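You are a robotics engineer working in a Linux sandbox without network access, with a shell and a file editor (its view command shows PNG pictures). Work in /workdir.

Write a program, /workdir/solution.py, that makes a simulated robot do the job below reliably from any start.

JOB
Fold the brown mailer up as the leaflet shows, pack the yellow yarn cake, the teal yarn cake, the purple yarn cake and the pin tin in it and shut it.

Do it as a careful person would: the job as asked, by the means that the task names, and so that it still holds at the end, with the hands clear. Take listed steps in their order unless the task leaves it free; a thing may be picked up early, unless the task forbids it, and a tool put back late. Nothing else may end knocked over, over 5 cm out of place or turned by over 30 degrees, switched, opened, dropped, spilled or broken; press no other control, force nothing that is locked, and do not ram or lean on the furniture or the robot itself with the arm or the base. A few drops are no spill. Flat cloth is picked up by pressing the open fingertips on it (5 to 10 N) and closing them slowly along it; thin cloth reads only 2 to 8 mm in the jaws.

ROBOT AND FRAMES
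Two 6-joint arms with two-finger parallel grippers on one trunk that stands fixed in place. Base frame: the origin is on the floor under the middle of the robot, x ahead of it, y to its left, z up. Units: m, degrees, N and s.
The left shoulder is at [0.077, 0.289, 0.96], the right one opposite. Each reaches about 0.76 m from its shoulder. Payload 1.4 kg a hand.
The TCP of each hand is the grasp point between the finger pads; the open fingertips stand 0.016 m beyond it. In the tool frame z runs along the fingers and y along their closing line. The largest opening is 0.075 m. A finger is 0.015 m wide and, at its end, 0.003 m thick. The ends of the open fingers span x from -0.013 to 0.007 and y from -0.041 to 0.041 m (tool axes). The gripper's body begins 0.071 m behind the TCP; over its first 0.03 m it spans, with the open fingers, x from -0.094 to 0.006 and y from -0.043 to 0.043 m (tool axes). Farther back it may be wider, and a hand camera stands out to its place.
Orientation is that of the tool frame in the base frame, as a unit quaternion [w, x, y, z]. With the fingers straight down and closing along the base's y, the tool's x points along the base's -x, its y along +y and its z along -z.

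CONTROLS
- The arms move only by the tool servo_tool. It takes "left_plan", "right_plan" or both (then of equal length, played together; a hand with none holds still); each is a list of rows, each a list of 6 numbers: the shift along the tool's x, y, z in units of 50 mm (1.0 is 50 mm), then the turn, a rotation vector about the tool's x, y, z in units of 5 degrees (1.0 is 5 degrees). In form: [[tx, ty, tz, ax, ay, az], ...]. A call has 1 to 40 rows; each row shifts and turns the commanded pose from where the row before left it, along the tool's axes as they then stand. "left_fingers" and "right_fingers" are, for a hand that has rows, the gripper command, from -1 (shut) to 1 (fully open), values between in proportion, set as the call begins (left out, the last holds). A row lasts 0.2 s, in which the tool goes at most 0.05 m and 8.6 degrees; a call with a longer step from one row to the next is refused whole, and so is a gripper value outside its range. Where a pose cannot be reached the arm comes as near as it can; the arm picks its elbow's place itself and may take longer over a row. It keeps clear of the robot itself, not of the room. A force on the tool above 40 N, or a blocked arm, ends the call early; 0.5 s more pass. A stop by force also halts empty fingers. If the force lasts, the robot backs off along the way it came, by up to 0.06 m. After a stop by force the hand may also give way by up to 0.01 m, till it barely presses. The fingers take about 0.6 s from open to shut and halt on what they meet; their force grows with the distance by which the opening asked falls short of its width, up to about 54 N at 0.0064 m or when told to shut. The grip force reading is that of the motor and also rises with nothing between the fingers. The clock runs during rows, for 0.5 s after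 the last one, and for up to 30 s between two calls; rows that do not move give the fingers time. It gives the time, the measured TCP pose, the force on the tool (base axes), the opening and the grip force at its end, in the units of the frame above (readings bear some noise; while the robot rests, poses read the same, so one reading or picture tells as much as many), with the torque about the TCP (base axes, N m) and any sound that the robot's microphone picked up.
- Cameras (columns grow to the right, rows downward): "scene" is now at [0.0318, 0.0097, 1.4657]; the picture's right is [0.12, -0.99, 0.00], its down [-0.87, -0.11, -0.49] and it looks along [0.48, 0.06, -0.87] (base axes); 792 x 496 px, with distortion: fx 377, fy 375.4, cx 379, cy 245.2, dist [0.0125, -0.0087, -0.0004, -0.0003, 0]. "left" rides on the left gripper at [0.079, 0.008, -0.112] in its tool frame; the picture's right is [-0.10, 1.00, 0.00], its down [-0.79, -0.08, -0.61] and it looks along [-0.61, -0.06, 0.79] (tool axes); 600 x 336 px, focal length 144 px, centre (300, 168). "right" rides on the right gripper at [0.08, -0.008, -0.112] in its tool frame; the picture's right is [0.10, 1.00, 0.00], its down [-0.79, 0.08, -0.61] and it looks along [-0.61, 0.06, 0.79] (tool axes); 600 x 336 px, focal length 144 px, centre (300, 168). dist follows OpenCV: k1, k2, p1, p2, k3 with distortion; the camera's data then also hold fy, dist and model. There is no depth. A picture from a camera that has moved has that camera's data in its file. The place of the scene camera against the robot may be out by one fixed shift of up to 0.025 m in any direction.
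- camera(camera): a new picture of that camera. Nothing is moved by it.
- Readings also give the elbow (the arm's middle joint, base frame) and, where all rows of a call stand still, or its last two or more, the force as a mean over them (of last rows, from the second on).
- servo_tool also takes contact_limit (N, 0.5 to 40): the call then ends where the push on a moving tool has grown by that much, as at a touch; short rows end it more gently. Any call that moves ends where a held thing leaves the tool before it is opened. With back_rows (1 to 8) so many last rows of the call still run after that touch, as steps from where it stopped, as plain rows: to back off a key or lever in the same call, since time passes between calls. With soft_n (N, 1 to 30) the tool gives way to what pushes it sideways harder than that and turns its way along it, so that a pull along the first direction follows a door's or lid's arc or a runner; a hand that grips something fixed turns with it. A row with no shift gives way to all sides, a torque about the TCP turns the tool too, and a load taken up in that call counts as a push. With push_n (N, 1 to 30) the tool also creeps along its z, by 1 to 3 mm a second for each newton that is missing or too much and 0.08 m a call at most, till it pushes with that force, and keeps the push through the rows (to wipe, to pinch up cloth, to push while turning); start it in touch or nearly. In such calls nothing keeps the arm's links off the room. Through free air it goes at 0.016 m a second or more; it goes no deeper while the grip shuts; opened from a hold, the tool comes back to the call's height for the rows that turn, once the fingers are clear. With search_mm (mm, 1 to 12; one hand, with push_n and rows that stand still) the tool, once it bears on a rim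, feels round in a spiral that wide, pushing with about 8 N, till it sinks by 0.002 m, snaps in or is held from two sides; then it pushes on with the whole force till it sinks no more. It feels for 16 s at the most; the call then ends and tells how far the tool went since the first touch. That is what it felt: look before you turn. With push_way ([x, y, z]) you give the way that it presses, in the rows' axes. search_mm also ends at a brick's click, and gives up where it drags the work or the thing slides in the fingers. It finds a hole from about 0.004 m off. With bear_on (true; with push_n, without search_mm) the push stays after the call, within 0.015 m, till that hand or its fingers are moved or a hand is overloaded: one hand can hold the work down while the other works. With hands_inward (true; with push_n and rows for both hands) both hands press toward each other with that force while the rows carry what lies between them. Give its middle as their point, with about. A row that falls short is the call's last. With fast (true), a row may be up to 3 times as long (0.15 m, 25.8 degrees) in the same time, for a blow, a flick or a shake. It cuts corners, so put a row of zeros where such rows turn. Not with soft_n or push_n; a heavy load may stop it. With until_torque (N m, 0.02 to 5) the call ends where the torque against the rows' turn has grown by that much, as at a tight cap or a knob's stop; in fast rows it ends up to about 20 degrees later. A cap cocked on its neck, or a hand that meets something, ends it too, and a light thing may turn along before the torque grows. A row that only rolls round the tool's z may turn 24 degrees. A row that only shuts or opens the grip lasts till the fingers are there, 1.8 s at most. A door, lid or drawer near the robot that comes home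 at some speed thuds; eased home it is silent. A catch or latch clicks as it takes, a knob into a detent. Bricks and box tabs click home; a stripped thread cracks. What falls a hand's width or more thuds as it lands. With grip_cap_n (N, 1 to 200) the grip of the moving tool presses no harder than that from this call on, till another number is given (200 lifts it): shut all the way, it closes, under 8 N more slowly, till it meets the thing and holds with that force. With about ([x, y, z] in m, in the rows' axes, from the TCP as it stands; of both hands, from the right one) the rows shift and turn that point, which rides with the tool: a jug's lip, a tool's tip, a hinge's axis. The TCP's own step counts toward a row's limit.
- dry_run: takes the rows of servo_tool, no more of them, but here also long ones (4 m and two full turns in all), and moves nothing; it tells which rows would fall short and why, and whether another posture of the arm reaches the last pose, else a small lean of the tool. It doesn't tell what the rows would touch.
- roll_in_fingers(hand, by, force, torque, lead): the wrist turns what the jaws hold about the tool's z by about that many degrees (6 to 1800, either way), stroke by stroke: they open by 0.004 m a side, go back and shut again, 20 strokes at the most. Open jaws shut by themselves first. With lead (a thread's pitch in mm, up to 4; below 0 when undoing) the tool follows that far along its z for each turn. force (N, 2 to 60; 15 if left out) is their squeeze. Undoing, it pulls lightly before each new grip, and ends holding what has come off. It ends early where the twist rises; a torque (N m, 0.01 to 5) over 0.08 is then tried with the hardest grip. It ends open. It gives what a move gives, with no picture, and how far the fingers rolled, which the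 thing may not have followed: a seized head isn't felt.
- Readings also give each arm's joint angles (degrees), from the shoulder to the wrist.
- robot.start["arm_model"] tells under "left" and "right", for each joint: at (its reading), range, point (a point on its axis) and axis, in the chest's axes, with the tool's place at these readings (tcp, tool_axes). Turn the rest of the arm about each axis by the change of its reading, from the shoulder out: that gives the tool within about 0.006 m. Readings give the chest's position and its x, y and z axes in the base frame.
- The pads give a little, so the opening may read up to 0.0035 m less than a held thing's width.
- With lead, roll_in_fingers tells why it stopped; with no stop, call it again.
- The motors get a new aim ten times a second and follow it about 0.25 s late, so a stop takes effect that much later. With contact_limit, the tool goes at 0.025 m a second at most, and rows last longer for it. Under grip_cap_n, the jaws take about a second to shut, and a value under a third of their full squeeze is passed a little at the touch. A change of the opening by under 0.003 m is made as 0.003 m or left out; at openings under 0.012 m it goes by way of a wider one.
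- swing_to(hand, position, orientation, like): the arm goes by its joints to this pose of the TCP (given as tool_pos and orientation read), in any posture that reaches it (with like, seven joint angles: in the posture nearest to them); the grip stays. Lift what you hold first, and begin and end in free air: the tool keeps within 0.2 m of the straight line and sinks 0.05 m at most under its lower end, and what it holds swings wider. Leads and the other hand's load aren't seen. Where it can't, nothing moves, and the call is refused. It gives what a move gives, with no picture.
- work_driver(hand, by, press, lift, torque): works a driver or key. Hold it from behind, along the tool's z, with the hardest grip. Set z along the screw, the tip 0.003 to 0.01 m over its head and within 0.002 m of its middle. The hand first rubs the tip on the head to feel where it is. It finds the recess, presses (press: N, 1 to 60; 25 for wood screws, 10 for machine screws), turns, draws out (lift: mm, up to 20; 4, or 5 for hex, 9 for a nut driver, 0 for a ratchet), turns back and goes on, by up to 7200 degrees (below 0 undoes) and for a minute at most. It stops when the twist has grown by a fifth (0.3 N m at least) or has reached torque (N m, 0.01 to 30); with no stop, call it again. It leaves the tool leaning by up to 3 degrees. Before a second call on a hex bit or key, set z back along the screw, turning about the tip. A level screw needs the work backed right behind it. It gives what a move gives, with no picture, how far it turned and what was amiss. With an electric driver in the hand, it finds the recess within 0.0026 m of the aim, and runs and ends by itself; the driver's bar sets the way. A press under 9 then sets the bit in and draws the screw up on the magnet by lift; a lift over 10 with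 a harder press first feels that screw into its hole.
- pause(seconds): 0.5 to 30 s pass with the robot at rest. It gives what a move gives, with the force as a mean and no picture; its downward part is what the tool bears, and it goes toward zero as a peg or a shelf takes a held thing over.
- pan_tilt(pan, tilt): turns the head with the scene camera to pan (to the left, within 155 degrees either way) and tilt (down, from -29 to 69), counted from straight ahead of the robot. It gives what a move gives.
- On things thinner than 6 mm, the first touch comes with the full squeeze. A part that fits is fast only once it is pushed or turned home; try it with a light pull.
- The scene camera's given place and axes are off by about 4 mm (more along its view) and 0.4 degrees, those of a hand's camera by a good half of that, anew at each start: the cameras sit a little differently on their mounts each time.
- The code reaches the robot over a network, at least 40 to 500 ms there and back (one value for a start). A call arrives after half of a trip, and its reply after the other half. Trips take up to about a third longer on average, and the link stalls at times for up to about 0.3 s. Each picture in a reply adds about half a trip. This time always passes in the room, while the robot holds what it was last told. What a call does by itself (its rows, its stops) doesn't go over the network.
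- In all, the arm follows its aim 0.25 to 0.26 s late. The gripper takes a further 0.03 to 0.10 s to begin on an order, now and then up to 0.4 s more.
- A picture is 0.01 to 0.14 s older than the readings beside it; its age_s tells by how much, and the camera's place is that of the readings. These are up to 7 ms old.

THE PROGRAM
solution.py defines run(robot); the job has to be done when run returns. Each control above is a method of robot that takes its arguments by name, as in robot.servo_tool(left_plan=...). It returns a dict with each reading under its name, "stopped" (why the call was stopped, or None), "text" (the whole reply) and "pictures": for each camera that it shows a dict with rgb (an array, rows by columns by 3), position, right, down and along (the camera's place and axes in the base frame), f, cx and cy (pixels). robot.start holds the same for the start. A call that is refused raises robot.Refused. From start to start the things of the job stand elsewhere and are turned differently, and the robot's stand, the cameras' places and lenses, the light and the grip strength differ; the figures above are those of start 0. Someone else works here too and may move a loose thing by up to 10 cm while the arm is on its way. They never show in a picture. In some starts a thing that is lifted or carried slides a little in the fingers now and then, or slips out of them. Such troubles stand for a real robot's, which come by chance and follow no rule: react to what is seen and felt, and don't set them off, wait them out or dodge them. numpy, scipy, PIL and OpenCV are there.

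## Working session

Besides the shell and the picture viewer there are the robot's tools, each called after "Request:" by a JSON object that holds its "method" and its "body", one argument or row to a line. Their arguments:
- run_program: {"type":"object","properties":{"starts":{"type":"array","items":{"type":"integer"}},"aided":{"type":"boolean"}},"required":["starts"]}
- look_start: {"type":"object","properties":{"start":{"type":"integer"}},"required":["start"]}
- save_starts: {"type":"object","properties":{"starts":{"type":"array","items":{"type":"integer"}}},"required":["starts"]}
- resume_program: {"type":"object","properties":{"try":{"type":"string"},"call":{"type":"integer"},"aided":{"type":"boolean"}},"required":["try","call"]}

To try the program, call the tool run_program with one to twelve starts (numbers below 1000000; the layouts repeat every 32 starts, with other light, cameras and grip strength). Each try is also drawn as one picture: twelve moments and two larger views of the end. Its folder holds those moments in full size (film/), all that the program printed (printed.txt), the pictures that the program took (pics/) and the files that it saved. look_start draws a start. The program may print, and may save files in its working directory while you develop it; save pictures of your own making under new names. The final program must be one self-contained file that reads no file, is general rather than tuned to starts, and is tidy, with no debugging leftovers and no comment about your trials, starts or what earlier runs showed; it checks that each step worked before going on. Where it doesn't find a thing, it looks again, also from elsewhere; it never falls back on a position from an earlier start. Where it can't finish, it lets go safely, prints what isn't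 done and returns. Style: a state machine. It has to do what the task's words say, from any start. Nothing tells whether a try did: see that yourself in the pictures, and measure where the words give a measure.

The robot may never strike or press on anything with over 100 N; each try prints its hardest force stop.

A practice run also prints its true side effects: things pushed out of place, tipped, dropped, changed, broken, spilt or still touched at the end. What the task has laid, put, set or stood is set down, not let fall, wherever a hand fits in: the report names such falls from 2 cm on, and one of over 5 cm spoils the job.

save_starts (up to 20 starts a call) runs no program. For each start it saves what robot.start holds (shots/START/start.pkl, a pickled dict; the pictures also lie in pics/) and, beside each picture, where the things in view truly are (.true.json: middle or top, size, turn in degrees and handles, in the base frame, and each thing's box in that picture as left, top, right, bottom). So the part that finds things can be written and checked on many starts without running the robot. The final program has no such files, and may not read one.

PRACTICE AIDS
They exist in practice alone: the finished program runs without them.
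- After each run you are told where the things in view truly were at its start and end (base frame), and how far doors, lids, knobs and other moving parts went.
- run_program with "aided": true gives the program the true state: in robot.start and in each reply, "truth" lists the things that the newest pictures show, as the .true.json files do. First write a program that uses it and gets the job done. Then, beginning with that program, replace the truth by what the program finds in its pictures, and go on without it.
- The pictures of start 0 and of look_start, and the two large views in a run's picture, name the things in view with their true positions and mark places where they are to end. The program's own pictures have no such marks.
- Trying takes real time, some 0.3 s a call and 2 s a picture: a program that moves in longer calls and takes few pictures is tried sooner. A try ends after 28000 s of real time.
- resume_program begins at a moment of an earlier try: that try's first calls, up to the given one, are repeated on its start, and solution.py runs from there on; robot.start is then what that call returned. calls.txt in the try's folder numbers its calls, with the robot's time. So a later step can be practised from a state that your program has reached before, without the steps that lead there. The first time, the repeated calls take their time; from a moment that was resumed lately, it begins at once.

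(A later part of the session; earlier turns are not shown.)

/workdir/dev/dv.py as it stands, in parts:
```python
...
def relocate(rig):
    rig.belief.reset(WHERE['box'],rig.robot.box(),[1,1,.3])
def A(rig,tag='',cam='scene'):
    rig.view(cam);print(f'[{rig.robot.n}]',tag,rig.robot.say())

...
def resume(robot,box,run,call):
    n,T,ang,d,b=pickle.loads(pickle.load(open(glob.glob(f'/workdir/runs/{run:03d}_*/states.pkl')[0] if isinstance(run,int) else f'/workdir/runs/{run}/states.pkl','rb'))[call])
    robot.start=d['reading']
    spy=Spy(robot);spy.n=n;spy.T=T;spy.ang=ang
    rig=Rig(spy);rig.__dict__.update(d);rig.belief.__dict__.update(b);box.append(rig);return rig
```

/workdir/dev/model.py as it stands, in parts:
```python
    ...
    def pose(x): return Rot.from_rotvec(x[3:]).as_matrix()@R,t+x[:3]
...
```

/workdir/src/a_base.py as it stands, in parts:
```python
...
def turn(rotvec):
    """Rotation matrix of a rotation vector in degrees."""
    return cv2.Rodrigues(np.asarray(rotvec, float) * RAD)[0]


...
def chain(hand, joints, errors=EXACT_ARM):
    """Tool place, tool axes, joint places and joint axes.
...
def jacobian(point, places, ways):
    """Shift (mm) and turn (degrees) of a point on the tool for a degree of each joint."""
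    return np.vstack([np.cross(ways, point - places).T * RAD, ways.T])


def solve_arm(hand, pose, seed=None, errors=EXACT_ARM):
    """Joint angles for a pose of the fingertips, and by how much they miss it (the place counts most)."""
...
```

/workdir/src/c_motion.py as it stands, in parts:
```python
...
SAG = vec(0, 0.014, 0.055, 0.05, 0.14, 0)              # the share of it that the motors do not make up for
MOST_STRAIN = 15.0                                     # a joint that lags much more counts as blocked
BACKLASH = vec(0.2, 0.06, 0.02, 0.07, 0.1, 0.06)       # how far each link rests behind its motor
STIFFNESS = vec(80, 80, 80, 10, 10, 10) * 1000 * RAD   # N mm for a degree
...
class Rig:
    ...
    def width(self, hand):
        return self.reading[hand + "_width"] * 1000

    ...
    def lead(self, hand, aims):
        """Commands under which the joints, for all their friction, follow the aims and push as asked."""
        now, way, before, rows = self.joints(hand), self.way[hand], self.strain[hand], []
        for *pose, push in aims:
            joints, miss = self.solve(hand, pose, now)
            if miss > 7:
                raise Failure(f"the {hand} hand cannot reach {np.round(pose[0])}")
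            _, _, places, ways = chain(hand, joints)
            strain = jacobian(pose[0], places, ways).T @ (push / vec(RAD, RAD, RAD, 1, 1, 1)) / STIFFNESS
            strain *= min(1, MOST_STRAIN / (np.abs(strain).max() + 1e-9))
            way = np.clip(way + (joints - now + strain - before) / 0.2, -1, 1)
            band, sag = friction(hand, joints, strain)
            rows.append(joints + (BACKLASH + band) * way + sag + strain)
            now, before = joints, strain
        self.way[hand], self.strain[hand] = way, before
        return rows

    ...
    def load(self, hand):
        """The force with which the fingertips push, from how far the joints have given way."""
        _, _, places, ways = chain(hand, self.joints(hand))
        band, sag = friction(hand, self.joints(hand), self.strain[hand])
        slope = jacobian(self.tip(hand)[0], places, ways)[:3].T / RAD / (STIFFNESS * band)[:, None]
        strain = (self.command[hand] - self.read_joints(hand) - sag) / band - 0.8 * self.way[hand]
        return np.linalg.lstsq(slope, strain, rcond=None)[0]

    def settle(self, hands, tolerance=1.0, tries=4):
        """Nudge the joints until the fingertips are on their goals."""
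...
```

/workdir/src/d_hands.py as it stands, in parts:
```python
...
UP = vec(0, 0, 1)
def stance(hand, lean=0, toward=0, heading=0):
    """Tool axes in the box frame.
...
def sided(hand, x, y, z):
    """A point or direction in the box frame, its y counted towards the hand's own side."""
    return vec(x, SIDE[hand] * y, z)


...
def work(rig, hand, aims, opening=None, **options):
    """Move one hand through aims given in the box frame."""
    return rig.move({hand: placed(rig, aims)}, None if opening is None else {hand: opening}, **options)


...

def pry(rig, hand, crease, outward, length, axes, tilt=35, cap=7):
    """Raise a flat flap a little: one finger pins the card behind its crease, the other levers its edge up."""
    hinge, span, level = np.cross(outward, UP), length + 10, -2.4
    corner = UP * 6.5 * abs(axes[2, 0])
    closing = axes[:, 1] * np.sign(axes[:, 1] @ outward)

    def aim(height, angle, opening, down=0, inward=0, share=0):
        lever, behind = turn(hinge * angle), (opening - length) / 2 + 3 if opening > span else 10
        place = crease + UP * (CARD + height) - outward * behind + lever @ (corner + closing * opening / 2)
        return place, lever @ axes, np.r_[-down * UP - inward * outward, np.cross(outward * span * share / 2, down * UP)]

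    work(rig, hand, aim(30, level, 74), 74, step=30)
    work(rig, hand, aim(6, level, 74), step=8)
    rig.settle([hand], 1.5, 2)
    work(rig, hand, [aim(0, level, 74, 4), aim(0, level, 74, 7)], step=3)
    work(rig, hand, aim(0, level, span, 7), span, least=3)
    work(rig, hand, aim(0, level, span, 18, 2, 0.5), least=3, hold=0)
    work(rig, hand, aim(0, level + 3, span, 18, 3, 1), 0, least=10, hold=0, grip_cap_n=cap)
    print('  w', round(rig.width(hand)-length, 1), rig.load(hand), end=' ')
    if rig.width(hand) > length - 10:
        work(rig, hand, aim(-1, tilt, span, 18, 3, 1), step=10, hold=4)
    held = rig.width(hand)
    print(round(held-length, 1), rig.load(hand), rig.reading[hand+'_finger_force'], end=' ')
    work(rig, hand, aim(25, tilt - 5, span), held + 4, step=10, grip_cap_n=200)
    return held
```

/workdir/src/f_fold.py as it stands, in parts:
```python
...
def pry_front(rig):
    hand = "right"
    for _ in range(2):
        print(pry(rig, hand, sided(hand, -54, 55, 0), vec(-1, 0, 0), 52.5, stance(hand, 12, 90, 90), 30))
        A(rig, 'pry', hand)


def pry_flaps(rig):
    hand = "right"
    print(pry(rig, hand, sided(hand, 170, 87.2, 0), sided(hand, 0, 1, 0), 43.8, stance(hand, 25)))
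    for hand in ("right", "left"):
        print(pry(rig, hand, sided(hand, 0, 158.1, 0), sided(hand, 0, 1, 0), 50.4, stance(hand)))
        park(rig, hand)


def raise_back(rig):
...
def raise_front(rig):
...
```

```bash
cd /workdir; cat dev/dv.py dev/ck.py src/b_vision.py
```

```text
import sys,glob,pickle,time,os
for _f in sorted(glob.glob('/workdir/src/*.py')): exec(compile(open(_f).read(),_f,'exec'))
np.set_printoptions(precision=1,suppress=True,linewidth=200)
TN={'front wall':'front','back wall':'back','lid':'lid','tuck flap':'tuck'}
for a in HANDS: TN.update({a+' outer wall':a+' outer',a+' wall top':a+' rim',a+' inner wall':a+' inner',a+' front ear':a+' front ear',a+' back ear':a+' back ear',a+' lid wing':a+' wing'})
SHORT={n:(n if ' ' not in n else n[0].upper()+''.join(w[0] for w in n.split()[1:])) for n in CREASES}
class Spy:
    """wraps robot; keeps truth"""
    def __init__(s,robot):
        s.r=robot;s.start=robot.start;s.Refused=robot.Refused;s.T={};s.ang={};s.fresh={};s.n=0;s.note(robot.start)
    def note(s,r):
        tr=r.get('truth') or []
        if isinstance(tr,dict): tr=tr['things']
        if tr: s.fresh={}
        for t in tr:
            n=t['name'].replace('brown mailer ','');s.T[n]=t
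            if n in TN: s.ang[TN[n]]=s.fresh[TN[n]]=t['now']
        ex=[l for l in r['text'].split('\n') if l and not l.startswith(('time','left_','right_','chest','head','left joints','right joints','truth','camera','picture','stops so'))]
        if (ex or r['stopped']) and not r['pictures']: print(f'   ![{s.n}]',r['stopped'],[e[:160] for e in ex])
    def __getattr__(s,k):
        f=getattr(s.r,k)
        def g(**kw):
            r=f(**kw);s.n+=1;s.note(r);return r
        return g
    def box(s):
        t=s.T['brown mailer'];return vec(t['centre'][0]*1000,t['centre'][1]*1000,wrap(t['yaw']+90))
    def say(s):
        t=s.T['brown mailer']
        return f"box{s.box()} z{t['centre'][2]*1000-720:.0f} t{t['tilt']} "+' '.join(f'{SHORT[n]}:{s.fresh[n]:.0f}' for n in CREASES if n in s.fresh and abs(s.fresh[n])>.5)
def show(rig,h,tag=''):
    o,F=rig.belief.box();p,R=rig.tip(h);g=rig.goal[h]
    print(f"[{rig.robot.n}] {tag} {h[0]} p{F.T@(p-o)} d{F.T@(p-g[0])} r{np.round(F.T@rotvec(R@g[1].T))} F{np.round(rig.force(h))} w{rig.width(h):.1f} e{rig.command[h]-rig.read_joints(h)}")
def overlay(rig,view,S=2):
    b=rig.belief;pose=b.camera_on_box(view)
    im=cv2.resize(view.rgb,None,fx=S,fy=S,interpolation=cv2.INTER_CUBIC).clip(0,255).astype(np.uint8)
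    for n,(Q,o) in panel_frames(b.angles()).items():
        W=clip_near(np.c_[PANELS[n][3],np.full(len(PANELS[n][3]),1.5)]@Q.T+o,pose)
        if len(W): cv2.polylines(im,[np.round(((view.project(W,pose)+.5)*S-.5)*8).astype(np.int32)],True,(0,0,255),1,cv2.LINE_AA,3)
    if hasattr(b,'last'):
        for p in b.last['targets']: cv2.circle(im,tuple(np.round((p+.5)*S-.5).astype(int)),1,(0,255,0),-1)
    return im
def save_rig(rig,name):
    pickle.dump((rig.robot.n,rig.robot.T,rig.robot.ang,{k:v for k,v in rig.__dict__.items() if k not in('robot','belief')},rig.belief.__dict__),open(f'/workdir/dev/st_{name}.pkl','wb'));print('SAVED',name,'call',rig.robot.n)
def load_rig(robot,name,cls=None):
    n,T,ang,d,b=pickle.load(open(f'/workdir/dev/st_{name}.pkl','rb'))
    start=robot.start
    if 'left_tool_pos' not in start: robot.start=d['reading']
    spy=Spy(robot);spy.n=n;spy.T=T;spy.ang=ang
    rig=(cls or Rig)(spy);d['push']={h:np.r_[d.get('push',{}).get(h,()),np.zeros(6)][:6] for h in HANDS};rig.__dict__.update(d);rig.belief.__dict__.update(b);return rig
def W(rig,p,R):
    o,F=rig.belief.box();return o+F@np.array(p,float),F@R
PARKS={'left':(vec(260,350,960),DOWN),'right':(vec(260,-350,960),DOWN)}
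def calibrate(rig):
    b=rig.belief
    for h in HANDS:
        p,R=PARKS[h];q=np.roll(Rotation.from_matrix(R).as_quat(),1)
        rig.reading=rig.robot.swing_to(hand=h,position=list(p/1000),orientation=list(q));rig.command[h]=solve_arm(h,(p+R@TIP,R),rig.read_joints(h))[0]
    rig.reading=rig.robot.pan_tilt(pan=0,tilt=62)
    v=rig.view('scene');b.reset(WHERE['box'],rig.robot.box(),[1,1,.3]);b.reset(WHERE['table'],720,.1)
    print('scene',b.update(v,(20,12,8,5,3,2.5)),b['scene camera'])
    for h,s in SIDE.items():
        out=[]
        for p,R in [((20,110,110),rz(-30)),((70,40,60),ry(-25)@rz(-70)),((-20,30,50),rx(-30)@rz(-90)),((30,140,50),rx(-30)@rz(0)),((60,20,50),rx(-25)@ry(-20)@rz(20)),((-20,60,60),ry(15)@rz(-20))]:
            M=np.diag([1,s,1.]);rig.move({h:W(rig,M@p,M@R@M@DOWN)},{h:0},step=30,hold=3)
            out.append(round(float(b.update(rig.view(h),(25,16,10,6,4,2.5) if not out else (10,6,4,2.5))),2))
        print(h,out,b[h],b[h+' camera'])
        rig.move({h:PARKS[h]},step=30)
def peek(rig,tag='',cam='scene'):
    v=rig.view(cam);print(f'[{rig.robot.n}] {tag}',rig.robot.say());return v
def br(rig,h,tag,off=0):
    o,F=rig.belief.box();p,R=rig.tip(h);g=rig.goal[h]
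    print(f"{tag} {h[0]}{F.T@(p+R[:,1]*off-o)} d{np.round(F.T@(p-g[0]))} L{F.T@rig.load(h)} w{rig.width(h):.1f}",end=' | ')

def ang(rig,tag,*names):
    rig.view('scene');print(f'[{rig.robot.n}]',tag,{SHORT[n]:rig.robot.fresh.get(n) for n in names},rig.robot.box())

def relocate(rig):
    rig.belief.reset(WHERE['box'],rig.robot.box(),[1,1,.3])
def A(rig,tag='',cam='scene'):
    rig.view(cam);print(f'[{rig.robot.n}]',tag,rig.robot.say())

import atexit
SNAPS={}
def snap(rig):
    if isinstance(rig.robot,Spy):
        d={k:v for k,v in rig.__dict__.items() if k not in('robot','belief')}
        d['reading']={k:v for k,v in d['reading'].items() if k not in('pictures','truth')}
        SNAPS[rig.robot.n]=pickle.dumps((rig.robot.n,rig.robot.T,rig.robot.ang,d,{k:v for k,v in rig.belief.__dict__.items() if k!='last'}))
def _hook(name):
    f=getattr(Rig,name)
    def g(self,*a,**k):
        snap(self);return f(self,*a,**k)
    setattr(Rig,name,g)
for _n in('move','view','settle'): _hook(_n)
def dev(f):
    def run(robot):
        box=[]
        try: f(robot,box)
        except Failure as e: print('FAILURE',e)
        finally:
            if box and sys.exc_info()[0] is None: snap(box[0]);print('END call',box[0].robot.n)
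            pickle.dump(SNAPS,open('states.pkl','wb'))
    return run
def resume(robot,box,run,call):
    n,T,ang,d,b=pickle.loads(pickle.load(open(glob.glob(f'/workdir/runs/{run:03d}_*/states.pkl')[0] if isinstance(run,int) else f'/workdir/runs/{run}/states.pkl','rb'))[call])
    robot.start=d['reading']
    spy=Spy(robot);spy.n=n;spy.T=T;spy.ang=ang
    rig=Rig(spy);rig.__dict__.update(d);rig.belief.__dict__.update(b);box.append(rig);return rig
# clearance checker (dev only)
exec(open('/workdir/dev/dv.py').read())
def _t(z): return np.interp(z,[-76,-36,0],[27,10,3])
def _xs(z): return np.interp(z,[-69,-51,0],[-94,-50,-7])
def finger_pts(w):
    P=[]
    for z in np.r_[0:-70:-4]:
        xs=np.linspace(6,_xs(z),max(3,int((6-_xs(z))/6)))
        for s in(1,-1):
            for x in xs:
                P+= [(x,s*w/2,z),(x,s*(w/2+_t(z)),z)]
    return np.array(P)
def box_pts(lo,hi,st=10):
    g=[np.linspace(a,b,max(2,int((b-a)/st)+1)) for a,b in zip(lo,hi)]
    P=np.stack(np.meshgrid(*g),-1).reshape(-1,3)
    return P[((P==np.array(lo))|(P==np.array(hi))).any(1)]
BODY=box_pts((-94,-47,-111),(7,47,-71))
_a=np.linspace(0,2*np.pi,16,endpoint=False)
BODY=np.r_[BODY,[(-44+34*np.cos(a),34*np.sin(a),z) for a in _a for z in (-120,-135,-150,-165)]]
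def cam_pts(h):
    s=SIDE[h];return np.r_[box_pts((74,s*8-14,-153),(102,s*8+14,-125),7),[(x,0,-139-(88-x)*.15) for x in range(0,80,6)]]
_sph=np.array([unit(v) for v in np.random.RandomState(0).randn(60,3)])
FIELD={}
for n,(p,c,a,o) in PANELS.items():
    m=np.ones((900,900),np.uint8);cv2.fillPoly(m,[np.round((o+450)*8).astype(np.int32)],0,shift=3)
    FIELD[n]=cv2.distanceTransform(m,cv2.DIST_L2,5)
ORIGIN=vec(388,-22,720)
def parts(h,pose,w,origin=None):
    origin=ORIGIN if origin is None else origin
    p,R=pose;q,miss=solve_arm(h,(p+origin,R))
    pl=chain(h,q)[2]-origin
    f=finger_pts(w)
    out={'tip':f[f[:,2]>-13]@R.T+p,'fing':f[f[:,2]<=-13]@R.T+p,'body':BODY@R.T+p,'cam':cam_pts(h)@R.T+p,
         'wrist':np.concatenate([pl[j]+r*_sph for j,r in((3,42),(4,42),(5,34))]),
         'arm':np.concatenate([pl[2]+(pl[3]-pl[2])*k+35*_sph for k in(0,.2,.4,.6,.8)])}
    return out,q,miss
def clear(pts,angles,skip=()):
    res={}
    fr=panel_frames(angles)
    for part,P in pts.items():
        if part!='tip': res[part,'table']=P[:,2].min()-(0 if part!='fing' else -8)
        for n,(Q,o) in fr.items():
            if n in skip or (part,n) in skip: continue
            L=(P-o)@Q;ij=np.clip(np.round(L[:,:2]+450).astype(int),0,899)
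            d=np.hypot(FIELD[n][ij[:,1],ij[:,0]],np.maximum(np.abs(L[:,2]-1.5)-1.5,0))
            res[part,n]=d.min()
        if part in('wrist','body','cam'):
            B=P+ORIGIN;dx=B[:,0]-155;dz=B[:,2]-880;res[part,'plate']=(np.hypot(np.maximum(dx,0),np.maximum(dz,0))+np.minimum(np.maximum(dx,dz),0)).min()-(15 if part=='cam' else 0)-12
    return res
def hands_gap(a,b):
    from scipy.spatial import cKDTree
    return cKDTree(np.concatenate(list(a.values()))).query(np.concatenate(list(b.values())))[0].min()
def margin(q): return np.minimum(q-JOINT_LOW,JOINT_HIGH-q)
def rep(h,pose,w,angles,lim=8,tag='',other=None,skip=()):
    pts,q,miss=parts(h,pose,w);c=clear(pts,angles,skip)
    s=' '.join(f'{a}/{SHORT.get(b,b)}:{d:.0f}' for (a,b),d in sorted(c.items(),key=lambda t:t[1]) if d<lim)
    print(tag,f'q{np.round(q).astype(int)}','MISS %.0f'%miss if miss>1 else '',s,'gap%.0f'%hands_gap(pts,other) if other else '');return pts
def draw(angles,hands,views=((0,0),(90,0),(0,90)),S=1.3,size=400):
    ims=[]
    for az,el in views:
        V=rx(-90+el)@rz(90-az) ; im=np.full((size,size,3),255,np.uint8)
        def pr(P):
            L=(np.asarray(P)-(20,0,70))@V.T;return np.stack([size/2+S*L[...,0],size/2-S*L[...,1]],-1)
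        for n,(Q,o) in panel_frames(angles).items():
            Wp=np.c_[PANELS[n][3],np.full(len(PANELS[n][3]),1.5)]@Q.T+o
            cv2.polylines(im,[np.round(pr(Wp)).astype(np.int32)],True,(30,90,160),1,cv2.LINE_AA)
        for pts,col in zip(hands,((200,0,0),(0,140,0))):
            for k,P in pts.items():
                for u in pr(P): cv2.circle(im,tuple(np.round(u).astype(int)),0,col if k not in('wrist','arm') else (170,170,170),-1)
        ims.append(im)
    return np.hstack(ims)


# ---------------------------------------------------------------- pictures

class View:
    """A picture with its camera's lens, and the camera's place as the robot reads it."""

    def __init__(self, name, data):
        self.name = name
        self.rgb = np.asarray(data["rgb"], np.float32)
        self.height, self.width = self.rgb.shape[:2]
        self.focal = vec(data["f"], data.get("fy", data["f"]))
        self.centre = vec(data["cx"], data["cy"])
        self.dist = np.array(data.get("dist", np.zeros(5)), float)
        left, _, right = np.linalg.svd(np.array([data["right"], data["down"], data["along"]]).T)
        self.read_pose = np.array(data["position"]) * 1000, left @ right

    def project(self, points, pose):
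        local = (points - pose[0]) @ pose[1]
        depth = np.maximum(local[..., 2], 1.0)
        x, y = local[..., 0] / depth, local[..., 1] / depth
        if self.dist.any():
            k1, k2, p1, p2, k3 = self.dist
            r2 = np.minimum(x * x + y * y, 2.5)
            gain = 1 + r2 * (k1 + r2 * (k2 + r2 * k3))
            x, y = (x * gain + 2 * p1 * x * y + p2 * (r2 + 2 * x * x),
                    y * gain + p1 * (r2 + 2 * y * y) + 2 * p2 * x * y)
        return np.stack([x, y], -1) * self.focal + self.centre

    def inside(self, pixels, margin=4):
        return np.all((pixels > margin) & (pixels < vec(self.width, self.height) - 1 - margin), axis=-1)


def sample(image, pixels):
    """The image's values at these (fractional) pixels."""
    flat = pixels.reshape(-1, 2).astype(np.float32)
    grid = np.concatenate([flat, np.zeros((256 - len(flat) % 256, 2), np.float32)]).reshape(-1, 256, 2)
    values = cv2.remap(image, grid[..., 0], grid[..., 1], cv2.INTER_LINEAR, borderMode=cv2.BORDER_REPLICATE)
    return values.reshape(-1, *image.shape[2:])[:len(flat)].reshape(*pixels.shape[:-1], *image.shape[2:])


def warmth(rgb):
    return np.log((rgb[..., 0] + 4) / (rgb[..., 2] + 4))


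def edge_samples(spacing=5.0):
    """Points along the panels' edges, in pairs (lower and upper face), with panel numbers and directions."""
    panel, points, ways = [], [], []
    for number, (_, _, _, outline) in enumerate(PANELS.values()):
        for a, b in zip(outline, np.roll(outline, -1, 0)):
            length = np.linalg.norm(b - a)
            count = round(length / spacing) if length > 7 else 0
            for i in range(count):
                for z in (0, CARD):
                    panel.append(number)
                    points.append((*(a + (b - a) * (i + 0.5) / count), z))
                    ways.append((*(b - a) / length, 0))
    return np.array(panel), np.array(points), np.array(ways)


EDGE_PANEL, EDGE_POINTS, EDGE_WAYS = edge_samples()


def folded(frames, panel, points):
    turns = np.array([frames[name][0] for name in PANELS])
    shifts = np.array([frames[name][1] for name in PANELS])
    return np.einsum("nij,nj->ni", turns[panel], points) + shifts[panel]


def clip_near(points, pose, near=10.0):
    """The part of a polygon that lies in front of the camera."""
    depth = (points - pose[0]) @ pose[1][:, 2] - near
    if depth.min() >= 0:
        return points
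    kept = []
    for a, b, da, db in zip(points, np.roll(points, -1, 0), depth, np.roll(depth, -1)):
        if da >= 0:
            kept.append(a)
        if (da >= 0) != (db >= 0):
            kept.append(a + (b - a) * da / (da - db))
    return np.array(kept)


def draw_mailer(view, pose, frames, zoom):
    mask = np.zeros((view.height * zoom, view.width * zoom), np.uint8)
    for name, (frame, shift) in frames.items():
        outline = PANELS[name][3]
        low, high = (np.c_[outline, np.full(len(outline), z)] @ frame.T + shift for z in (0, CARD))
        sides = [np.array([low[i - 1], low[i], high[i], high[i - 1]]) for i in range(len(outline))]
        for face in [low, high] + sides:
            face = clip_near(face, pose)
            if len(face):
                pixels = (view.project(face, pose) + 0.5) * zoom - 0.5
                cv2.fillPoly(mask, [np.round(pixels * 8).astype(np.int32)], 1, shift=3)
    return mask


def silhouette(view, pose, frames, zoom=3):
    """Numbers of the edge samples on the mailer's outline in this view, their pixels and outward normals."""
    mask = draw_mailer(view, pose, frames, zoom)
    points = folded(frames, EDGE_PANEL, EDGE_POINTS)
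    pixels = view.project(points, pose)
    along = view.project(folded(frames, EDGE_PANEL, EDGE_POINTS + 0.1 * EDGE_WAYS), pose) - pixels
    normals = along[:, ::-1] * (1, -1) / (np.linalg.norm(along, axis=1)[:, None] + 1e-12)

    def covered(reach):
        return sample(mask, (pixels + reach * normals + 0.5) * zoom - 0.5) > 0

    ahead, behind = (~(covered(0.8 * s) | covered(1.5 * s) | covered(3 * s)) & covered(-2 * s) for s in (1, -1))
    normals[behind] *= -1
    keep = (ahead | behind) & view.inside(pixels) & ((points - pose[0]) @ pose[1][:, 2] > 20)
    both = keep[::2] & keep[1::2]
    upper_out = np.sum((pixels[1::2] - pixels[::2]) * normals[::2], axis=1) > 0
    keep[::2] &= ~(both & upper_out)
    keep[1::2] &= ~(both & ~upper_out)
    return np.nonzero(keep)[0], pixels[keep], normals[keep]


def find_edges(view, pixels, normals, reach):
    """How far along each normal brown card gives way to a paler ground, and where it does so at all."""
    steps = np.arange(-reach - 3, reach + 3.01, 0.5)
    line = pixels[:, None] + steps[None, :, None] * normals[:, None]
    across = (normals[:, ::-1] * (-1, 1))[:, None]
    colour = sum(sample(view.rgb, line + k * across) for k in (-1, 0, 1)) / 3
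    inner = (colour[:, :-12] + colour[:, 1:-11] + colour[:, 2:-10]) / 3
    outer = (colour[:, 12:] + colour[:, 11:-1] + colour[:, 10:-2]) / 3
    steps, blue = steps[6:-6], colour[..., 2]
    likely = (warmth(inner) - warmth(outer) > 0.2) & (outer[..., 2] > 1.15 * inner[..., 2]) & (inner.sum(-1) > 60)
    rise = (blue[:, 7:-5] + blue[:, 8:-4] - blue[:, 5:-7] - blue[:, 4:-8]) / (outer[..., 2] + 1)
    score = np.where(likely, rise, 0) * np.exp(-0.5 * (steps / reach) ** 2)
    best, rows = score.argmax(1), np.arange(len(pixels))
    found = (score[rows, best] > 0.15) & (best > 0) & (best < len(steps) - 1)
    best = np.clip(best, 1, len(steps) - 2)
    a, b, c = rise[rows, best - 1], rise[rows, best], rise[rows, best + 1]
    return steps[best] + 0.5 * np.clip(0.5 * (a - c) / np.minimum(a - 2 * b + c, -1e-6), -1, 1), found


# ---------------------------------------------------------------- what the robot believes

def state_layout():
    """Where each unknown sits in the state vector, and its spread at the outset."""
    arm = [1.4] * 6 + [6] * 3 + [0.7] * 3 + [1.5] * 3
    lens = [2.2] * 3 + [0.3] * 3
    blocks = [("left", arm), ("right", arm), ("left camera", lens), ("right camera", lens),
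              ("scene camera", [13] * 3 + [0.4] * 3), ("box", [100, 100, 30]), ("table", [3]),
              ("creases", [0.01] * len(CREASES)), ("jitter", [0.5] * 3 + [0.1] * 3)]
    where, spread = {}, []
    for name, values in blocks:
        where[name] = np.arange(len(spread), len(spread) + len(values))
        spread += values
    return where, np.array(spread, float)


WHERE, SPREAD = state_layout()


class Belief:
    """A Kalman filter over the arms' and cameras' errors, the mailer's place and its creases' angles."""

    def __init__(self):
        self.state = np.zeros(len(SPREAD))
        self.state[WHERE["table"]] = 720
        self.cover = np.diag(SPREAD ** 2)

    def __getitem__(self, name):
        return self.state[WHERE[name]]

    def reset(self, index, value, spread):
        self.cover[index, :] = self.cover[:, index] = 0
        self.cover[index, index] = np.square(spread)
        self.state[index] = value

    def loosen_box(self, shift, angle):
        self.cover[WHERE["box"], WHERE["box"]] += vec(shift, shift, angle) ** 2

    def expect(self, angles, spread):
        for name, angle in angles.items():
            self.reset(WHERE["creases"][CREASES.index(name)], angle, spread)

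    def angles(self, state=None):
        return dict(zip(CREASES, (self.state if state is None else state)[WHERE["creases"]]))

    def box(self, state=None):
        state = self.state if state is None else state
        x, y, yaw = state[WHERE["box"]]
        return vec(x, y, state[WHERE["table"]][0]), rz(yaw)

    def camera(self, view, state=None):
        """The camera's true pose in the base frame."""
        state = self.state if state is None else state
        lens = state[WHERE[view.name + " camera"]]
        place, axes = view.read_pose
        if view.name in HANDS:
            read_place, read_axes = view.read_tool
            at, frame = chain(view.name, view.joints, state[WHERE[view.name]])[:2]
            place = at + frame @ (read_axes.T @ (place - read_place) + lens[:3])
            axes = frame @ turn(lens[3:]) @ read_axes.T @ axes
        else:
            place, axes = place + lens[:3], turn(lens[3:]) @ axes
        jitter = state[WHERE["jitter"]]
        return place + jitter[:3], turn(jitter[3:]) @ axes

    def camera_on_box(self, view, state=None):
        (place, axes), (origin, frame) = self.camera(view, state), self.box(state)
        return frame.T @ (place - origin), frame.T @ axes

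    def pixels(self, view, index, state):
        points = folded(panel_frames(self.angles(state)), EDGE_PANEL[index], EDGE_POINTS[index])
        return view.project(points, self.camera_on_box(view, state))

    def involved(self, view):
        names = [view.name + " camera", "box", "table", "creases", "jitter"] + [view.name] * (view.name in HANDS)
        return np.concatenate([WHERE[name] for name in names])

    def update(self, view, reaches=(12, 8, 5, 3, 2.5), noise=0.6):
        """Fit the mailer's outline in the view; gives the share of the outline that was found."""
        self.reset(WHERE["jitter"], 0, SPREAD[WHERE["jitter"]] * (1 if view.name in HANDS else 0.1))
        state, certainty = self.state.copy(), np.linalg.inv(self.cover)
        for reach in reaches:
            index, pixels, normals = silhouette(view, self.camera_on_box(view, state), panel_frames(self.angles(state)))
            if len(index) < 10:
                return 0.0
            offsets, found = find_edges(view, pixels, normals, reach)
            if found.sum() < 10:
                return 0.0
            index, targets, normals = index[found], (pixels + offsets[:, None] * normals)[found], normals[found]

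            def misses(trial):
                return np.sum((self.pixels(view, index, trial) - targets) * normals, axis=1)

            miss, slope = misses(state), np.zeros((len(index), len(state)))
            for i in self.involved(view):
                slope[:, i] = (misses(state + 0.01 * np.eye(len(state))[i]) - miss) / 0.01
            for _ in range(4):
                weight = 1 / (1 + (miss / (reach / 4)) ** 2) / max(noise, reach / 4) ** 2
                total = (slope.T * weight) @ slope + certainty
                state = state - np.linalg.solve(total, slope.T @ (weight * miss) + certainty @ (state - self.state))
                miss = misses(state)
        self.state, self.cover = state, np.linalg.inv(total)
        self.last = dict(targets=targets, miss=miss, index=index, of=len(found))
        return np.sum(np.abs(miss) < 1.2) / len(found)
```

```bash
cd /workdir; python - <<'E'
s=open('src/d_hands.py').read()
i=s.index('def pry(')
s=s[:i]+'''def pry(rig, hand, crease, outward, length, axes, tilt=35):
    """Raise a flat flap a little: one finger pins the card behind its crease, the other levers its edge up.

    Tells whether the edge stayed on the finger.
    """
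    hinge, span = np.cross(outward, UP), length + 16
    level = -132 / span
    corner = UP * 6.5 * abs(axes[2, 0])
    closing = axes[:, 1] * np.sign(axes[:, 1] @ outward)

    def aim(height, angle, opening, down=0, inward=0, share=0):
        lever, behind = turn(hinge * angle), min(18, 71 - length) if opening > span else 16
        place = crease + UP * (CARD + height) - outward * behind + lever @ (corner + closing * opening / 2)
        return place, lever @ axes, np.r_[-down * UP - inward * outward, np.cross(outward * span * share / 2, down * UP)]

    work(rig, hand, aim(30, level, 75), 75, step=30)
    work(rig, hand, aim(6, level, 75), step=8)
    rig.settle([hand], 1, 3)
    work(rig, hand, [aim(0, level, 75, 4), aim(0, level, 75, 7)], step=3)
    work(rig, hand, aim(0, level, span, 7), span, least=3)
    work(rig, hand, aim(0, level, span, 26, 4, 0.5), least=3, hold=0)
    work(rig, hand, aim(0, level + 2, span, 26, 4, 1), 0, least=5, hold=0, grip_cap_n=14)
    print('  w', round(rig.width(hand)-length, 1), rig.load(hand), end=' ')
    if rig.width(hand) > length - 10:
        work(rig, hand, aim(0, tilt, span, 26, 4, 1), step=18, hold=6)
    held = rig.width(hand)
    print(round(held-length, 1), rig.load(hand), rig.reading[hand+'_finger_force'], end=' ')
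    work(rig, hand, aim(25, tilt - 5, span), held + 4, step=10, grip_cap_n=200)
    return held > length - 8
'''
open('src/d_hands.py','w').write(s)
s=open('src/f_fold.py').read()
s=s.replace('''sided(hand, -54, 55, 0), vec(-1, 0, 0), 52.5, stance(hand, 12, 90, 90), 30))''','''sided(hand, -54, 35, 0), vec(-1, 0, 0), 52.5, stance(hand, 8, 90, 90), 35))''')
open('src/f_fold.py','w').write(s)
E
cat > solution.py <<'E'
exec(open('/workdir/dev/dv.py').read())
@dev
def run(robot,box):
    rig=resume(robot,box,34,113)
    pry_front(rig);A(rig,'front');relocate(rig)
    pry_flaps(rig);A(rig,'flaps');relocate(rig)
    raise_back(rig);A(rig,'back');relocate(rig)
    raise_front(rig);A(rig,'front up');relocate(rig)
E
```

```text
(no output)
```

Request:
{"method": "resume_program", "body": {
  "try": "034_start12",
  "call": 113,
  "aided": true
}}

```text
start 12: the program ran to its end; ended at 277 s after 32 calls; force stops 0; side effects: none; picture: runs/048_start12/film.png
truly, at the start (base frame, m): brown mailer middle [0.384, -0.015, 0.721], turned -78.0 degrees; yellow yarn cake middle [0.503, -0.303, 0.734], turned 29.0 degrees; brown mailer inside top [0.388, -0.015, 0.723], turned -78.0 degrees; teal yarn cake middle [0.309, -0.266, 0.734], turned -35.0 degrees; purple yarn cake middle [0.41, 0.251, 0.734], turned -152.0 degrees; pin tin middle [0.492, 0.182, 0.73], turned 15.0 degrees; brown mailer right front ear middle [0.33, -0.147, 0.721], turned to -0.0 degrees (shut 90.0, open 0.0); brown mailer right wall top middle [0.415, -0.167, 0.721], turned to 0.0 degrees (shut 90.0, open 0.0); brown mailer right inner wall middle [0.421, -0.196, 0.721], turned to 0.0 degrees (shut 90.0, open 0.0); brown mailer right outer wall middle [0.409, -0.138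, 0.721], turned to -0.0 degrees (shut 90.0, open 0.0); brown mailer right back ear middle [0.485, -0.116, 0.721], turned to 0.0 degrees (shut 90.0, open 0.0); brown mailer front wall middle [0.305, -0.031, 0.721], turned to 0.0 degrees (shut 90.0, open 0.0); brown mailer back wall middle [0.463, 0.001, 0.721], turned to -0.0 degrees (shut 90.0, open 0.0); brown mailer right lid wing middle [0.562, -0.087, 0.721], turned to 0.0 degrees (shut 90.0, open 0.0); brown mailer lid middle [0.54, 0.016, 0.721], turned to -0.0 degrees (shut 90.0, open 0.0); brown mailer left front ear middle [0.283, 0.085, 0.721], turned to -0.0 degrees (shut 90.0, open 0.0)
truly, at the end (base frame, m): brown mailer middle [0.406, -0.021, 0.722], turned -87.0 degrees; yellow yarn cake middle [0.47, -0.289, 0.734], turned 30.0 degrees; brown mailer inside top [0.41, -0.021, 0.723], turned -87.0 degrees; teal yarn cake middle [0.284, -0.328, 0.734], turned -35.0 degrees; purple yarn cake middle [0.301, 0.33, 0.734], turned -152.0 degrees; pin tin middle [0.401, 0.39, 0.73], turned 14.0 degrees; brown mailer right lid wing middle [0.572, -0.119, 0.722], turned to 0.8 degrees (shut 90.0, open 0.0); brown mailer right back ear middle [0.491, -0.135, 0.722], turned to 0.1 degrees (shut 90.0, open 0.0); brown mailer lid middle [0.565, -0.013, 0.721], turned to 0.0 degrees (shut 90.0, open 0.0); brown mailer back wall middle [0.487, -0.017, 0.722], turned to -0.0 degrees (shut 90.0, open 0.0); brown mailer tuck flap middle [0.64, -0.009, 0.722], turned to 0.1 degrees (shut 90.0, open 0.0); brown mailer right outer wall middle [0.413, -0.146, 0.722], turned to 0.1 degrees (shut 90.0, open 0.0); brown mailer right wall top middle [0.414, -0.176, 0.722], turned to 0.1 degrees (shut 90.0, open 0.0); brown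 mailer right inner wall middle [0.416, -0.205, 0.722], turned to -0.0 degrees (shut 90.0, open 0.0); brown mailer left lid wing middle [0.561, 0.093, 0.722], turned to 0.0 degrees (shut 90.0, open 0.0); brown mailer right front ear middle [0.337, -0.143, 0.734], turned to 0.0 degrees (shut 90.0, open 0.0)
truly, parts that move: brown mailer right front ear turns from 90 (shut) to 0 (open) degrees: -0 at the start, -0 to -0 on the way, 0 at the end; brown mailer right wall top turns from 90 (shut) to 0 (open) degrees: 0 at the start, 0 to 0.1 on the way, 0.1 at the end; brown mailer right inner wall turns from 90 (shut) to 0 (open) degrees: 0 at the start, 0 to 0 on the way, -0 at the end; brown mailer right outer wall turns from 90 (shut) to 0 (open) degrees: -0 at the start, -0 to 0.2 on the way, 0.1 at the end; brown mailer right back ear turns from 90 (shut) to 0 (open) degrees: 0 at the start, 0 to 0.1 on the way, 0.1 at the end; brown mailer front wall turns from 90 (shut) to 0 (open) degrees: 0 at the start, 0 to 55.2 on the way, 30.8 at the end; brown mailer back wall turns from 90 (shut) to 0 (open) degrees: -0 at the start, -0 to -0 on the way, -0 at the end; brown mailer right lid wing turns from 90 (shut) to 0 (open) degrees: 0 at the start, 0 to 4.4 on the way, 0.8 at the end
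  w 14.0 [  0.1  -0.1 -22.4] -52.5 [ -1.2  -0.2 -15. ] 36.4 False
[125] pry box[398. -21.   2.] z2 t0 front:17
  w 15.8 [  0.3  -0.1 -23.3] -5.6 [  1.2  -0.2 -17. ] 14.3 True
[135] pry box[406. -20.   3.] z1 t0 front:31
[136] front box[406. -20.   3.] z1 t0 front:31
   ![144] stopped in row 4 (right hand): the arm was blocked (hand on something outside); the commanded pose is now the measured one ['stopped in row 4 (right hand): the arm was blocked (hand on something outside); the commanded pose is now the measured one']
   ![145] stopped in row 8 (right hand): the arm was blocked (hand on something outside); the commanded pose is now the measured one ['stopped in row 8 (right hand): the arm was blocked (hand on something outside); the commanded pose is now the measured one']
  w 6.6 [-0.3  0.3 -0.5] FAILURE the right hand cannot reach [ 581. -105.  742.]
END call 145
```

```bash
cd /workdir; cat > /tmp/a.py <<'E'
exec(open('/workdir/dev/dv.py').read())
S=pickle.load(open('runs/048_start12/states.pkl','rb'))
print(sorted(S))
for c in (120,121,122,123,130,131,142,143,144,145):
    if c not in S: continue
    n,T,ang,d,b=pickle.loads(S[c])
    h='right';r=d['reading'];q=np.delete(np.array(r[h+'_joint angles']),2)
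    print(c,'cmd',d['command'][h],'lag',d['command'][h]-q,'strain',d['strain'][h],'tcp lag',chain(h,d['command'][h])[0]-np.array(r[h+'_tool_pos'])*1000,r[h+'_ft_force'])
E
python /tmp/a.py; tail -20 runs/048_start12/calls.txt | cut -c1-260
```

```text
[113, 114, 115, 118, 119, 120, 121, 122, 123, 124, 125, 126, 127, 128, 129, 130, 131, 132, 133, 134, 135, 136, 137, 138, 141, 142, 143, 144, 145]
120 cmd [ 44.   38.6 113.3  20.4  83.5 -45.3] lag [-0.5  1.3 -0.5  0.1  0.2 -0.4] strain [ 0.   1.7  0.9  0.4 -0.8  0.1] tcp lag [ 1.6 -4.3 -6.3] [-3.6, -1.7, 3.7]
121 cmd [ 43.2  43.6 116.3  18.2  80.5 -46.3] lag [-1.3  5.9  2.4 -1.8 -2.4 -1.1] strain [-0.6  6.1  2.7 -1.2 -1.8 -0.3] tcp lag [-25.4 -25.2 -39.7] [-4.8, 0.0, 22.8]
122 cmd [ 42.6  44.7 113.6  23.8  77.9 -46.6] lag [-1.4  6.1  1.7  1.2 -4.  -0.9] strain [-0.6  6.3  2.9 -0.2 -2.8 -0.1] tcp lag [-33.9 -27.  -37.3] [-5.1, 0.7, 22.6]
123 cmd [ 33.2  71.3  63.5  64.5  66.1 -63.7] lag [-0.4  4.   1.4 -7.4  1.2 -2. ] strain [ -0.5   5.2   1.4 -15.    4.   -3.2] tcp lag [  7.2  -3.3 -43.3] [-2.8, -0.8, 12.3]
130 cmd [ 44.   38.2 113.3  20.4  82.9 -45.4] lag [-0.6  0.9 -0.4  0.  -0.4 -0.4] strain [ 0.   1.7  0.9  0.4 -0.8  0.1] tcp lag [ 1.9 -2.2 -4.1] [-2.8, -0.5, 3.9]
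131 cmd [ 43.2  43.6 116.3  18.2  80.5 -46.3] lag [-1.4  5.8  2.5 -1.9 -2.6 -1.3] strain [-0.6  6.1  2.7 -1.2 -1.8 -0.3] tcp lag [-24.7 -25.3 -39.5] [-5.0, 1.6, 23.8]
142 cmd [19.6 64.2 72.4 27.  93.1 17.9] lag [ 0.3  4.   1.6  3.1 -0.2 -0.9] strain [ 0.   2.7  1.5  3.1  0.  -0.1] tcp lag [-38.8 -11.3 -45.1] [-1.1, -1.3, 7.9]
143 cmd [20.5 64.6 69.8 27.1 94.4 20.1] lag [0.9 3.8 0.5 1.7 1.2 0.9] strain [ 0.   2.7  1.5  3.1 -0.  -0.1] tcp lag [-25.6  -4.9 -37.5] [-5.7, -3.4, 7.5]
144 cmd [19.6 60.6 69.3 25.5 93.1 19.6] lag [ 0. -0.  0.  0. -0.  0.] strain [ 1.5  9.8  5.4 10.6 -2.2 -0.4] tcp lag [ 0.1 -0.  -0. ] [-1.4, -1.8, 6.4]
145 cmd [20.7 60.9 68.2 26.8 96.6 19.4] lag [ 0.  0.  0.  0. -0. -0.] strain [ 1.5  9.9  5.5 10.8 -1.2 -1.1] tcp lag [ 0.1  0.  -0. ] [-2.0, -0.6, 6.8]
126 242.6 s servo_tool
127 244.4 s servo_tool
128 245.7 s servo_tool
129 247.5 s servo_tool
130 249.3 s servo_tool
131 250.7 s servo_tool
132 252.5 s servo_tool
133 255.5 s servo_tool
134 257.4 s servo_tool
135 257.7 s camera
136 258.2 s camera
137 262.7 s servo_tool
138 264.6 s servo_tool
139 265.8 s servo_tool
140 267.1 s servo_tool
141 268.3 s servo_tool
142 270.2 s servo_tool
143 272.0 s servo_tool
144 274.2 s servo_tool
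145 277.1 s servo_tool
```

```bash
cd /workdir; python - <<'E'
s=open('src/c_motion.py').read()
s=s.replace('''MOST_STRAIN = 15.0                                     # a joint that lags much more counts as blocked
''','''MOST_STRAIN, MOST_LAG = 15.0, 100.0                    # an arm that lags much more counts as blocked
''')
s=s.replace('''            strain = jacobian(pose[0], places, ways).T @ (push / vec(RAD, RAD, RAD, 1, 1, 1)) / STIFFNESS
            strain *= min(1, MOST_STRAIN / (np.abs(strain).max() + 1e-9))
''','''            slope = jacobian(pose[0], places, ways)
            strain = slope.T @ (push / vec(RAD, RAD, RAD, 1, 1, 1)) / STIFFNESS
            strain /= max(1, np.abs(strain).max() / MOST_STRAIN, np.linalg.norm(slope[:3] @ strain) / MOST_LAG)
''')
open('src/c_motion.py','w').write(s)
E
cat > solution.py <<'E'
exec(open('/workdir/dev/dv.py').read())
@dev
def run(robot,box):
    rig=resume(robot,box,48,136)
    pry_flaps(rig);A(rig,'flaps');relocate(rig)
    raise_back(rig);A(rig,'back');relocate(rig)
    raise_front(rig);A(rig,'front up');relocate(rig)
E
```

```text
(no output)
```

Request:
{"method": "resume_program", "body": {
  "try": "048_start12",
  "call": 136,
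  "aided": true
}}

```text
start 12: the program ran to its end; ended at 277 s after 9 calls; force stops 0; side effects: yarn box lid is still touched; yarn box right dust is still touched; picture: runs/049_start12/film.png
truly, at the start (base frame, m): brown mailer middle [0.384, -0.015, 0.721], turned -78.0 degrees; yellow yarn cake middle [0.503, -0.303, 0.734], turned 29.0 degrees; brown mailer inside top [0.388, -0.015, 0.723], turned -78.0 degrees; teal yarn cake middle [0.309, -0.266, 0.734], turned -35.0 degrees; purple yarn cake middle [0.41, 0.251, 0.734], turned -152.0 degrees; pin tin middle [0.492, 0.182, 0.73], turned 15.0 degrees; brown mailer right front ear middle [0.33, -0.147, 0.721], turned to -0.0 degrees (shut 90.0, open 0.0); brown mailer right wall top middle [0.415, -0.167, 0.721], turned to 0.0 degrees (shut 90.0, open 0.0); brown mailer right inner wall middle [0.421, -0.196, 0.721], turned to 0.0 degrees (shut 90.0, open 0.0); brown mailer right outer wall middle [0.409, -0.138, 0.721], turned to -0.0 degrees (shut 90.0, open 0.0); brown mailer right back ear middle [0.485, -0.116, 0.721], turned to 0.0 degrees (shut 90.0, open 0.0); brown mailer front wall middle [0.305, -0.031, 0.721], turned to 0.0 degrees (shut 90.0, open 0.0); brown mailer back wall middle [0.463, 0.001, 0.721], turned to -0.0 degrees (shut 90.0, open 0.0); brown mailer right lid wing middle [0.562, -0.087, 0.721], turned to 0.0 degrees (shut 90.0, open 0.0); brown mailer lid middle [0.54, 0.016, 0.721], turned to -0.0 degrees (shut 90.0, open 0.0); brown mailer left front ear middle [0.283, 0.085, 0.721], turned to -0.0 degrees (shut 90.0, open 0.0)
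truly, at the end (base frame, m): brown mailer middle [0.406, -0.022, 0.722], turned -87.0 degrees; yellow yarn cake middle [0.47, -0.289, 0.734], turned 30.0 degrees; brown mailer inside top [0.41, -0.022, 0.723], turned -87.0 degrees; teal yarn cake middle [0.284, -0.328, 0.734], turned -35.0 degrees; purple yarn cake middle [0.301, 0.33, 0.734], turned -152.0 degrees; pin tin middle [0.401, 0.39, 0.73], turned 14.0 degrees; brown mailer right lid wing middle [0.571, -0.121, 0.723], turned to 5.6 degrees (shut 90.0, open 0.0); brown mailer right back ear middle [0.491, -0.137, 0.722], turned to 0.1 degrees (shut 90.0, open 0.0); brown mailer lid middle [0.566, -0.015, 0.721], turned to 0.0 degrees (shut 90.0, open 0.0); brown mailer back wall middle [0.487, -0.019, 0.722], turned to -0.0 degrees (shut 90.0, open 0.0); brown mailer tuck flap middle [0.641, -0.012, 0.722], turned to 0.1 degrees (shut 90.0, open 0.0); brown mailer right outer wall middle [0.412, -0.147, 0.722], turned to 0.1 degrees (shut 90.0, open 0.0); brown mailer right wall top middle [0.413, -0.177, 0.722], turned to 0.1 degrees (shut 90.0, open 0.0); brown mailer right inner wall middle [0.415, -0.206, 0.722], turned to -0.0 degrees (shut 90.0, open 0.0); brown mailer left lid wing middle [0.562, 0.091, 0.722], turned to 0.0 degrees (shut 90.0, open 0.0); brown mailer right front ear middle [0.336, -0.144, 0.734], turned to 0.0 degrees (shut 90.0, open 0.0)
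truly, parts that move: brown mailer right front ear turns from 90 (shut) to 0 (open) degrees: -0 at the start, -0 to -0 on the way, 0 at the end; brown mailer right wall top turns from 90 (shut) to 0 (open) degrees: 0 at the start, 0 to 0.1 on the way, 0.1 at the end; brown mailer right inner wall turns from 90 (shut) to 0 (open) degrees: 0 at the start, 0 to 0 on the way, -0 at the end; brown mailer right outer wall turns from 90 (shut) to 0 (open) degrees: -0 at the start, -0 to 0.2 on the way, 0.1 at the end; brown mailer right back ear turns from 90 (shut) to 0 (open) degrees: 0 at the start, 0 to 0.1 on the way, 0.1 at the end; brown mailer front wall turns from 90 (shut) to 0 (open) degrees: 0 at the start, 0 to 55.2 on the way, 30.8 at the end; brown mailer back wall turns from 90 (shut) to 0 (open) degrees: -0 at the start, -0 to -0 on the way, -0 at the end; brown mailer right lid wing turns from 90 (shut) to 0 (open) degrees: 0 at the start, 0 to 6 on the way, 5.6 at the end
  w 2.0 [  0.7   1.4 -15.3] FAILURE the right hand cannot reach [ 581. -105.  742.]
END call 145
```

```bash
cd /workdir; cat > /tmp/a.py <<'E'
exec(open('/workdir/dev/ck.py').read())
hand='right'
for ox in (385,405):
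  for x in (160,):
    for lean in (20,25,30,35):
        crease,outward,length,axes=sided(hand,x,87.2,0),sided(hand,0,1,0),43.8,stance(hand,lean)
        hinge, span = np.cross(outward, UP), length + 16
        corner = UP * 6.5 * abs(axes[2, 0]);closing = axes[:, 1] * np.sign(axes[:, 1] @ outward)
        out=[]
        for angle in (-2,15,25,30,35):
            lever=turn(hinge*angle);place = crease + UP * (CARD) - outward * 16 + lever @ (corner + closing * span / 2)
            q,m=solve_arm(hand,(place+vec(ox,-22,720),lever@axes));out.append((int(q[2]),round(m)))
        print(ox,x,lean,out)
E
python /tmp/a.py
```

```text
385 160 20 [(72, 0), (56, 0), (39, 0), (30, 1), (30, 14)]
385 160 25 [(81, 0), (67, 0), (55, 0), (47, 0), (36, 0)]
385 160 30 [(89, 0), (77, 0), (67, 0), (61, 0), (54, 0)]
385 160 35 [(95, 0), (85, 0), (76, 0), (71, 0), (66, 0)]
405 160 20 [(63, 0), (43, 0), (30, 5), (30, 119), (30, 19)]
405 160 25 [(73, 0), (58, 0), (43, 0), (31, 0), (30, 6)]
405 160 30 [(82, 0), (69, 0), (58, 0), (51, 0), (42, 0)]
405 160 35 [(89, 0), (78, 0), (69, 0), (64, 0), (58, 0)]
```

```bash
cd /workdir; python - <<'E'
s=open('src/d_hands.py').read()
s=s.replace("least=5, hold=0, grip_cap_n=14)","least=5, hold=0, grip_cap_n=-0.55 * rig.load(hand)[2])")
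open('src/d_hands.py','w').write(s)
s=open('src/f_fold.py').read()
s=s.replace("sided(hand, 170, 87.2, 0), sided(hand, 0, 1, 0), 43.8, stance(hand, 25))","sided(hand, 162, 87.2, 0), sided(hand, 0, 1, 0), 43.8, stance(hand, 30))")
open('src/f_fold.py','w').write(s)
E
```

```text
(no output)
```

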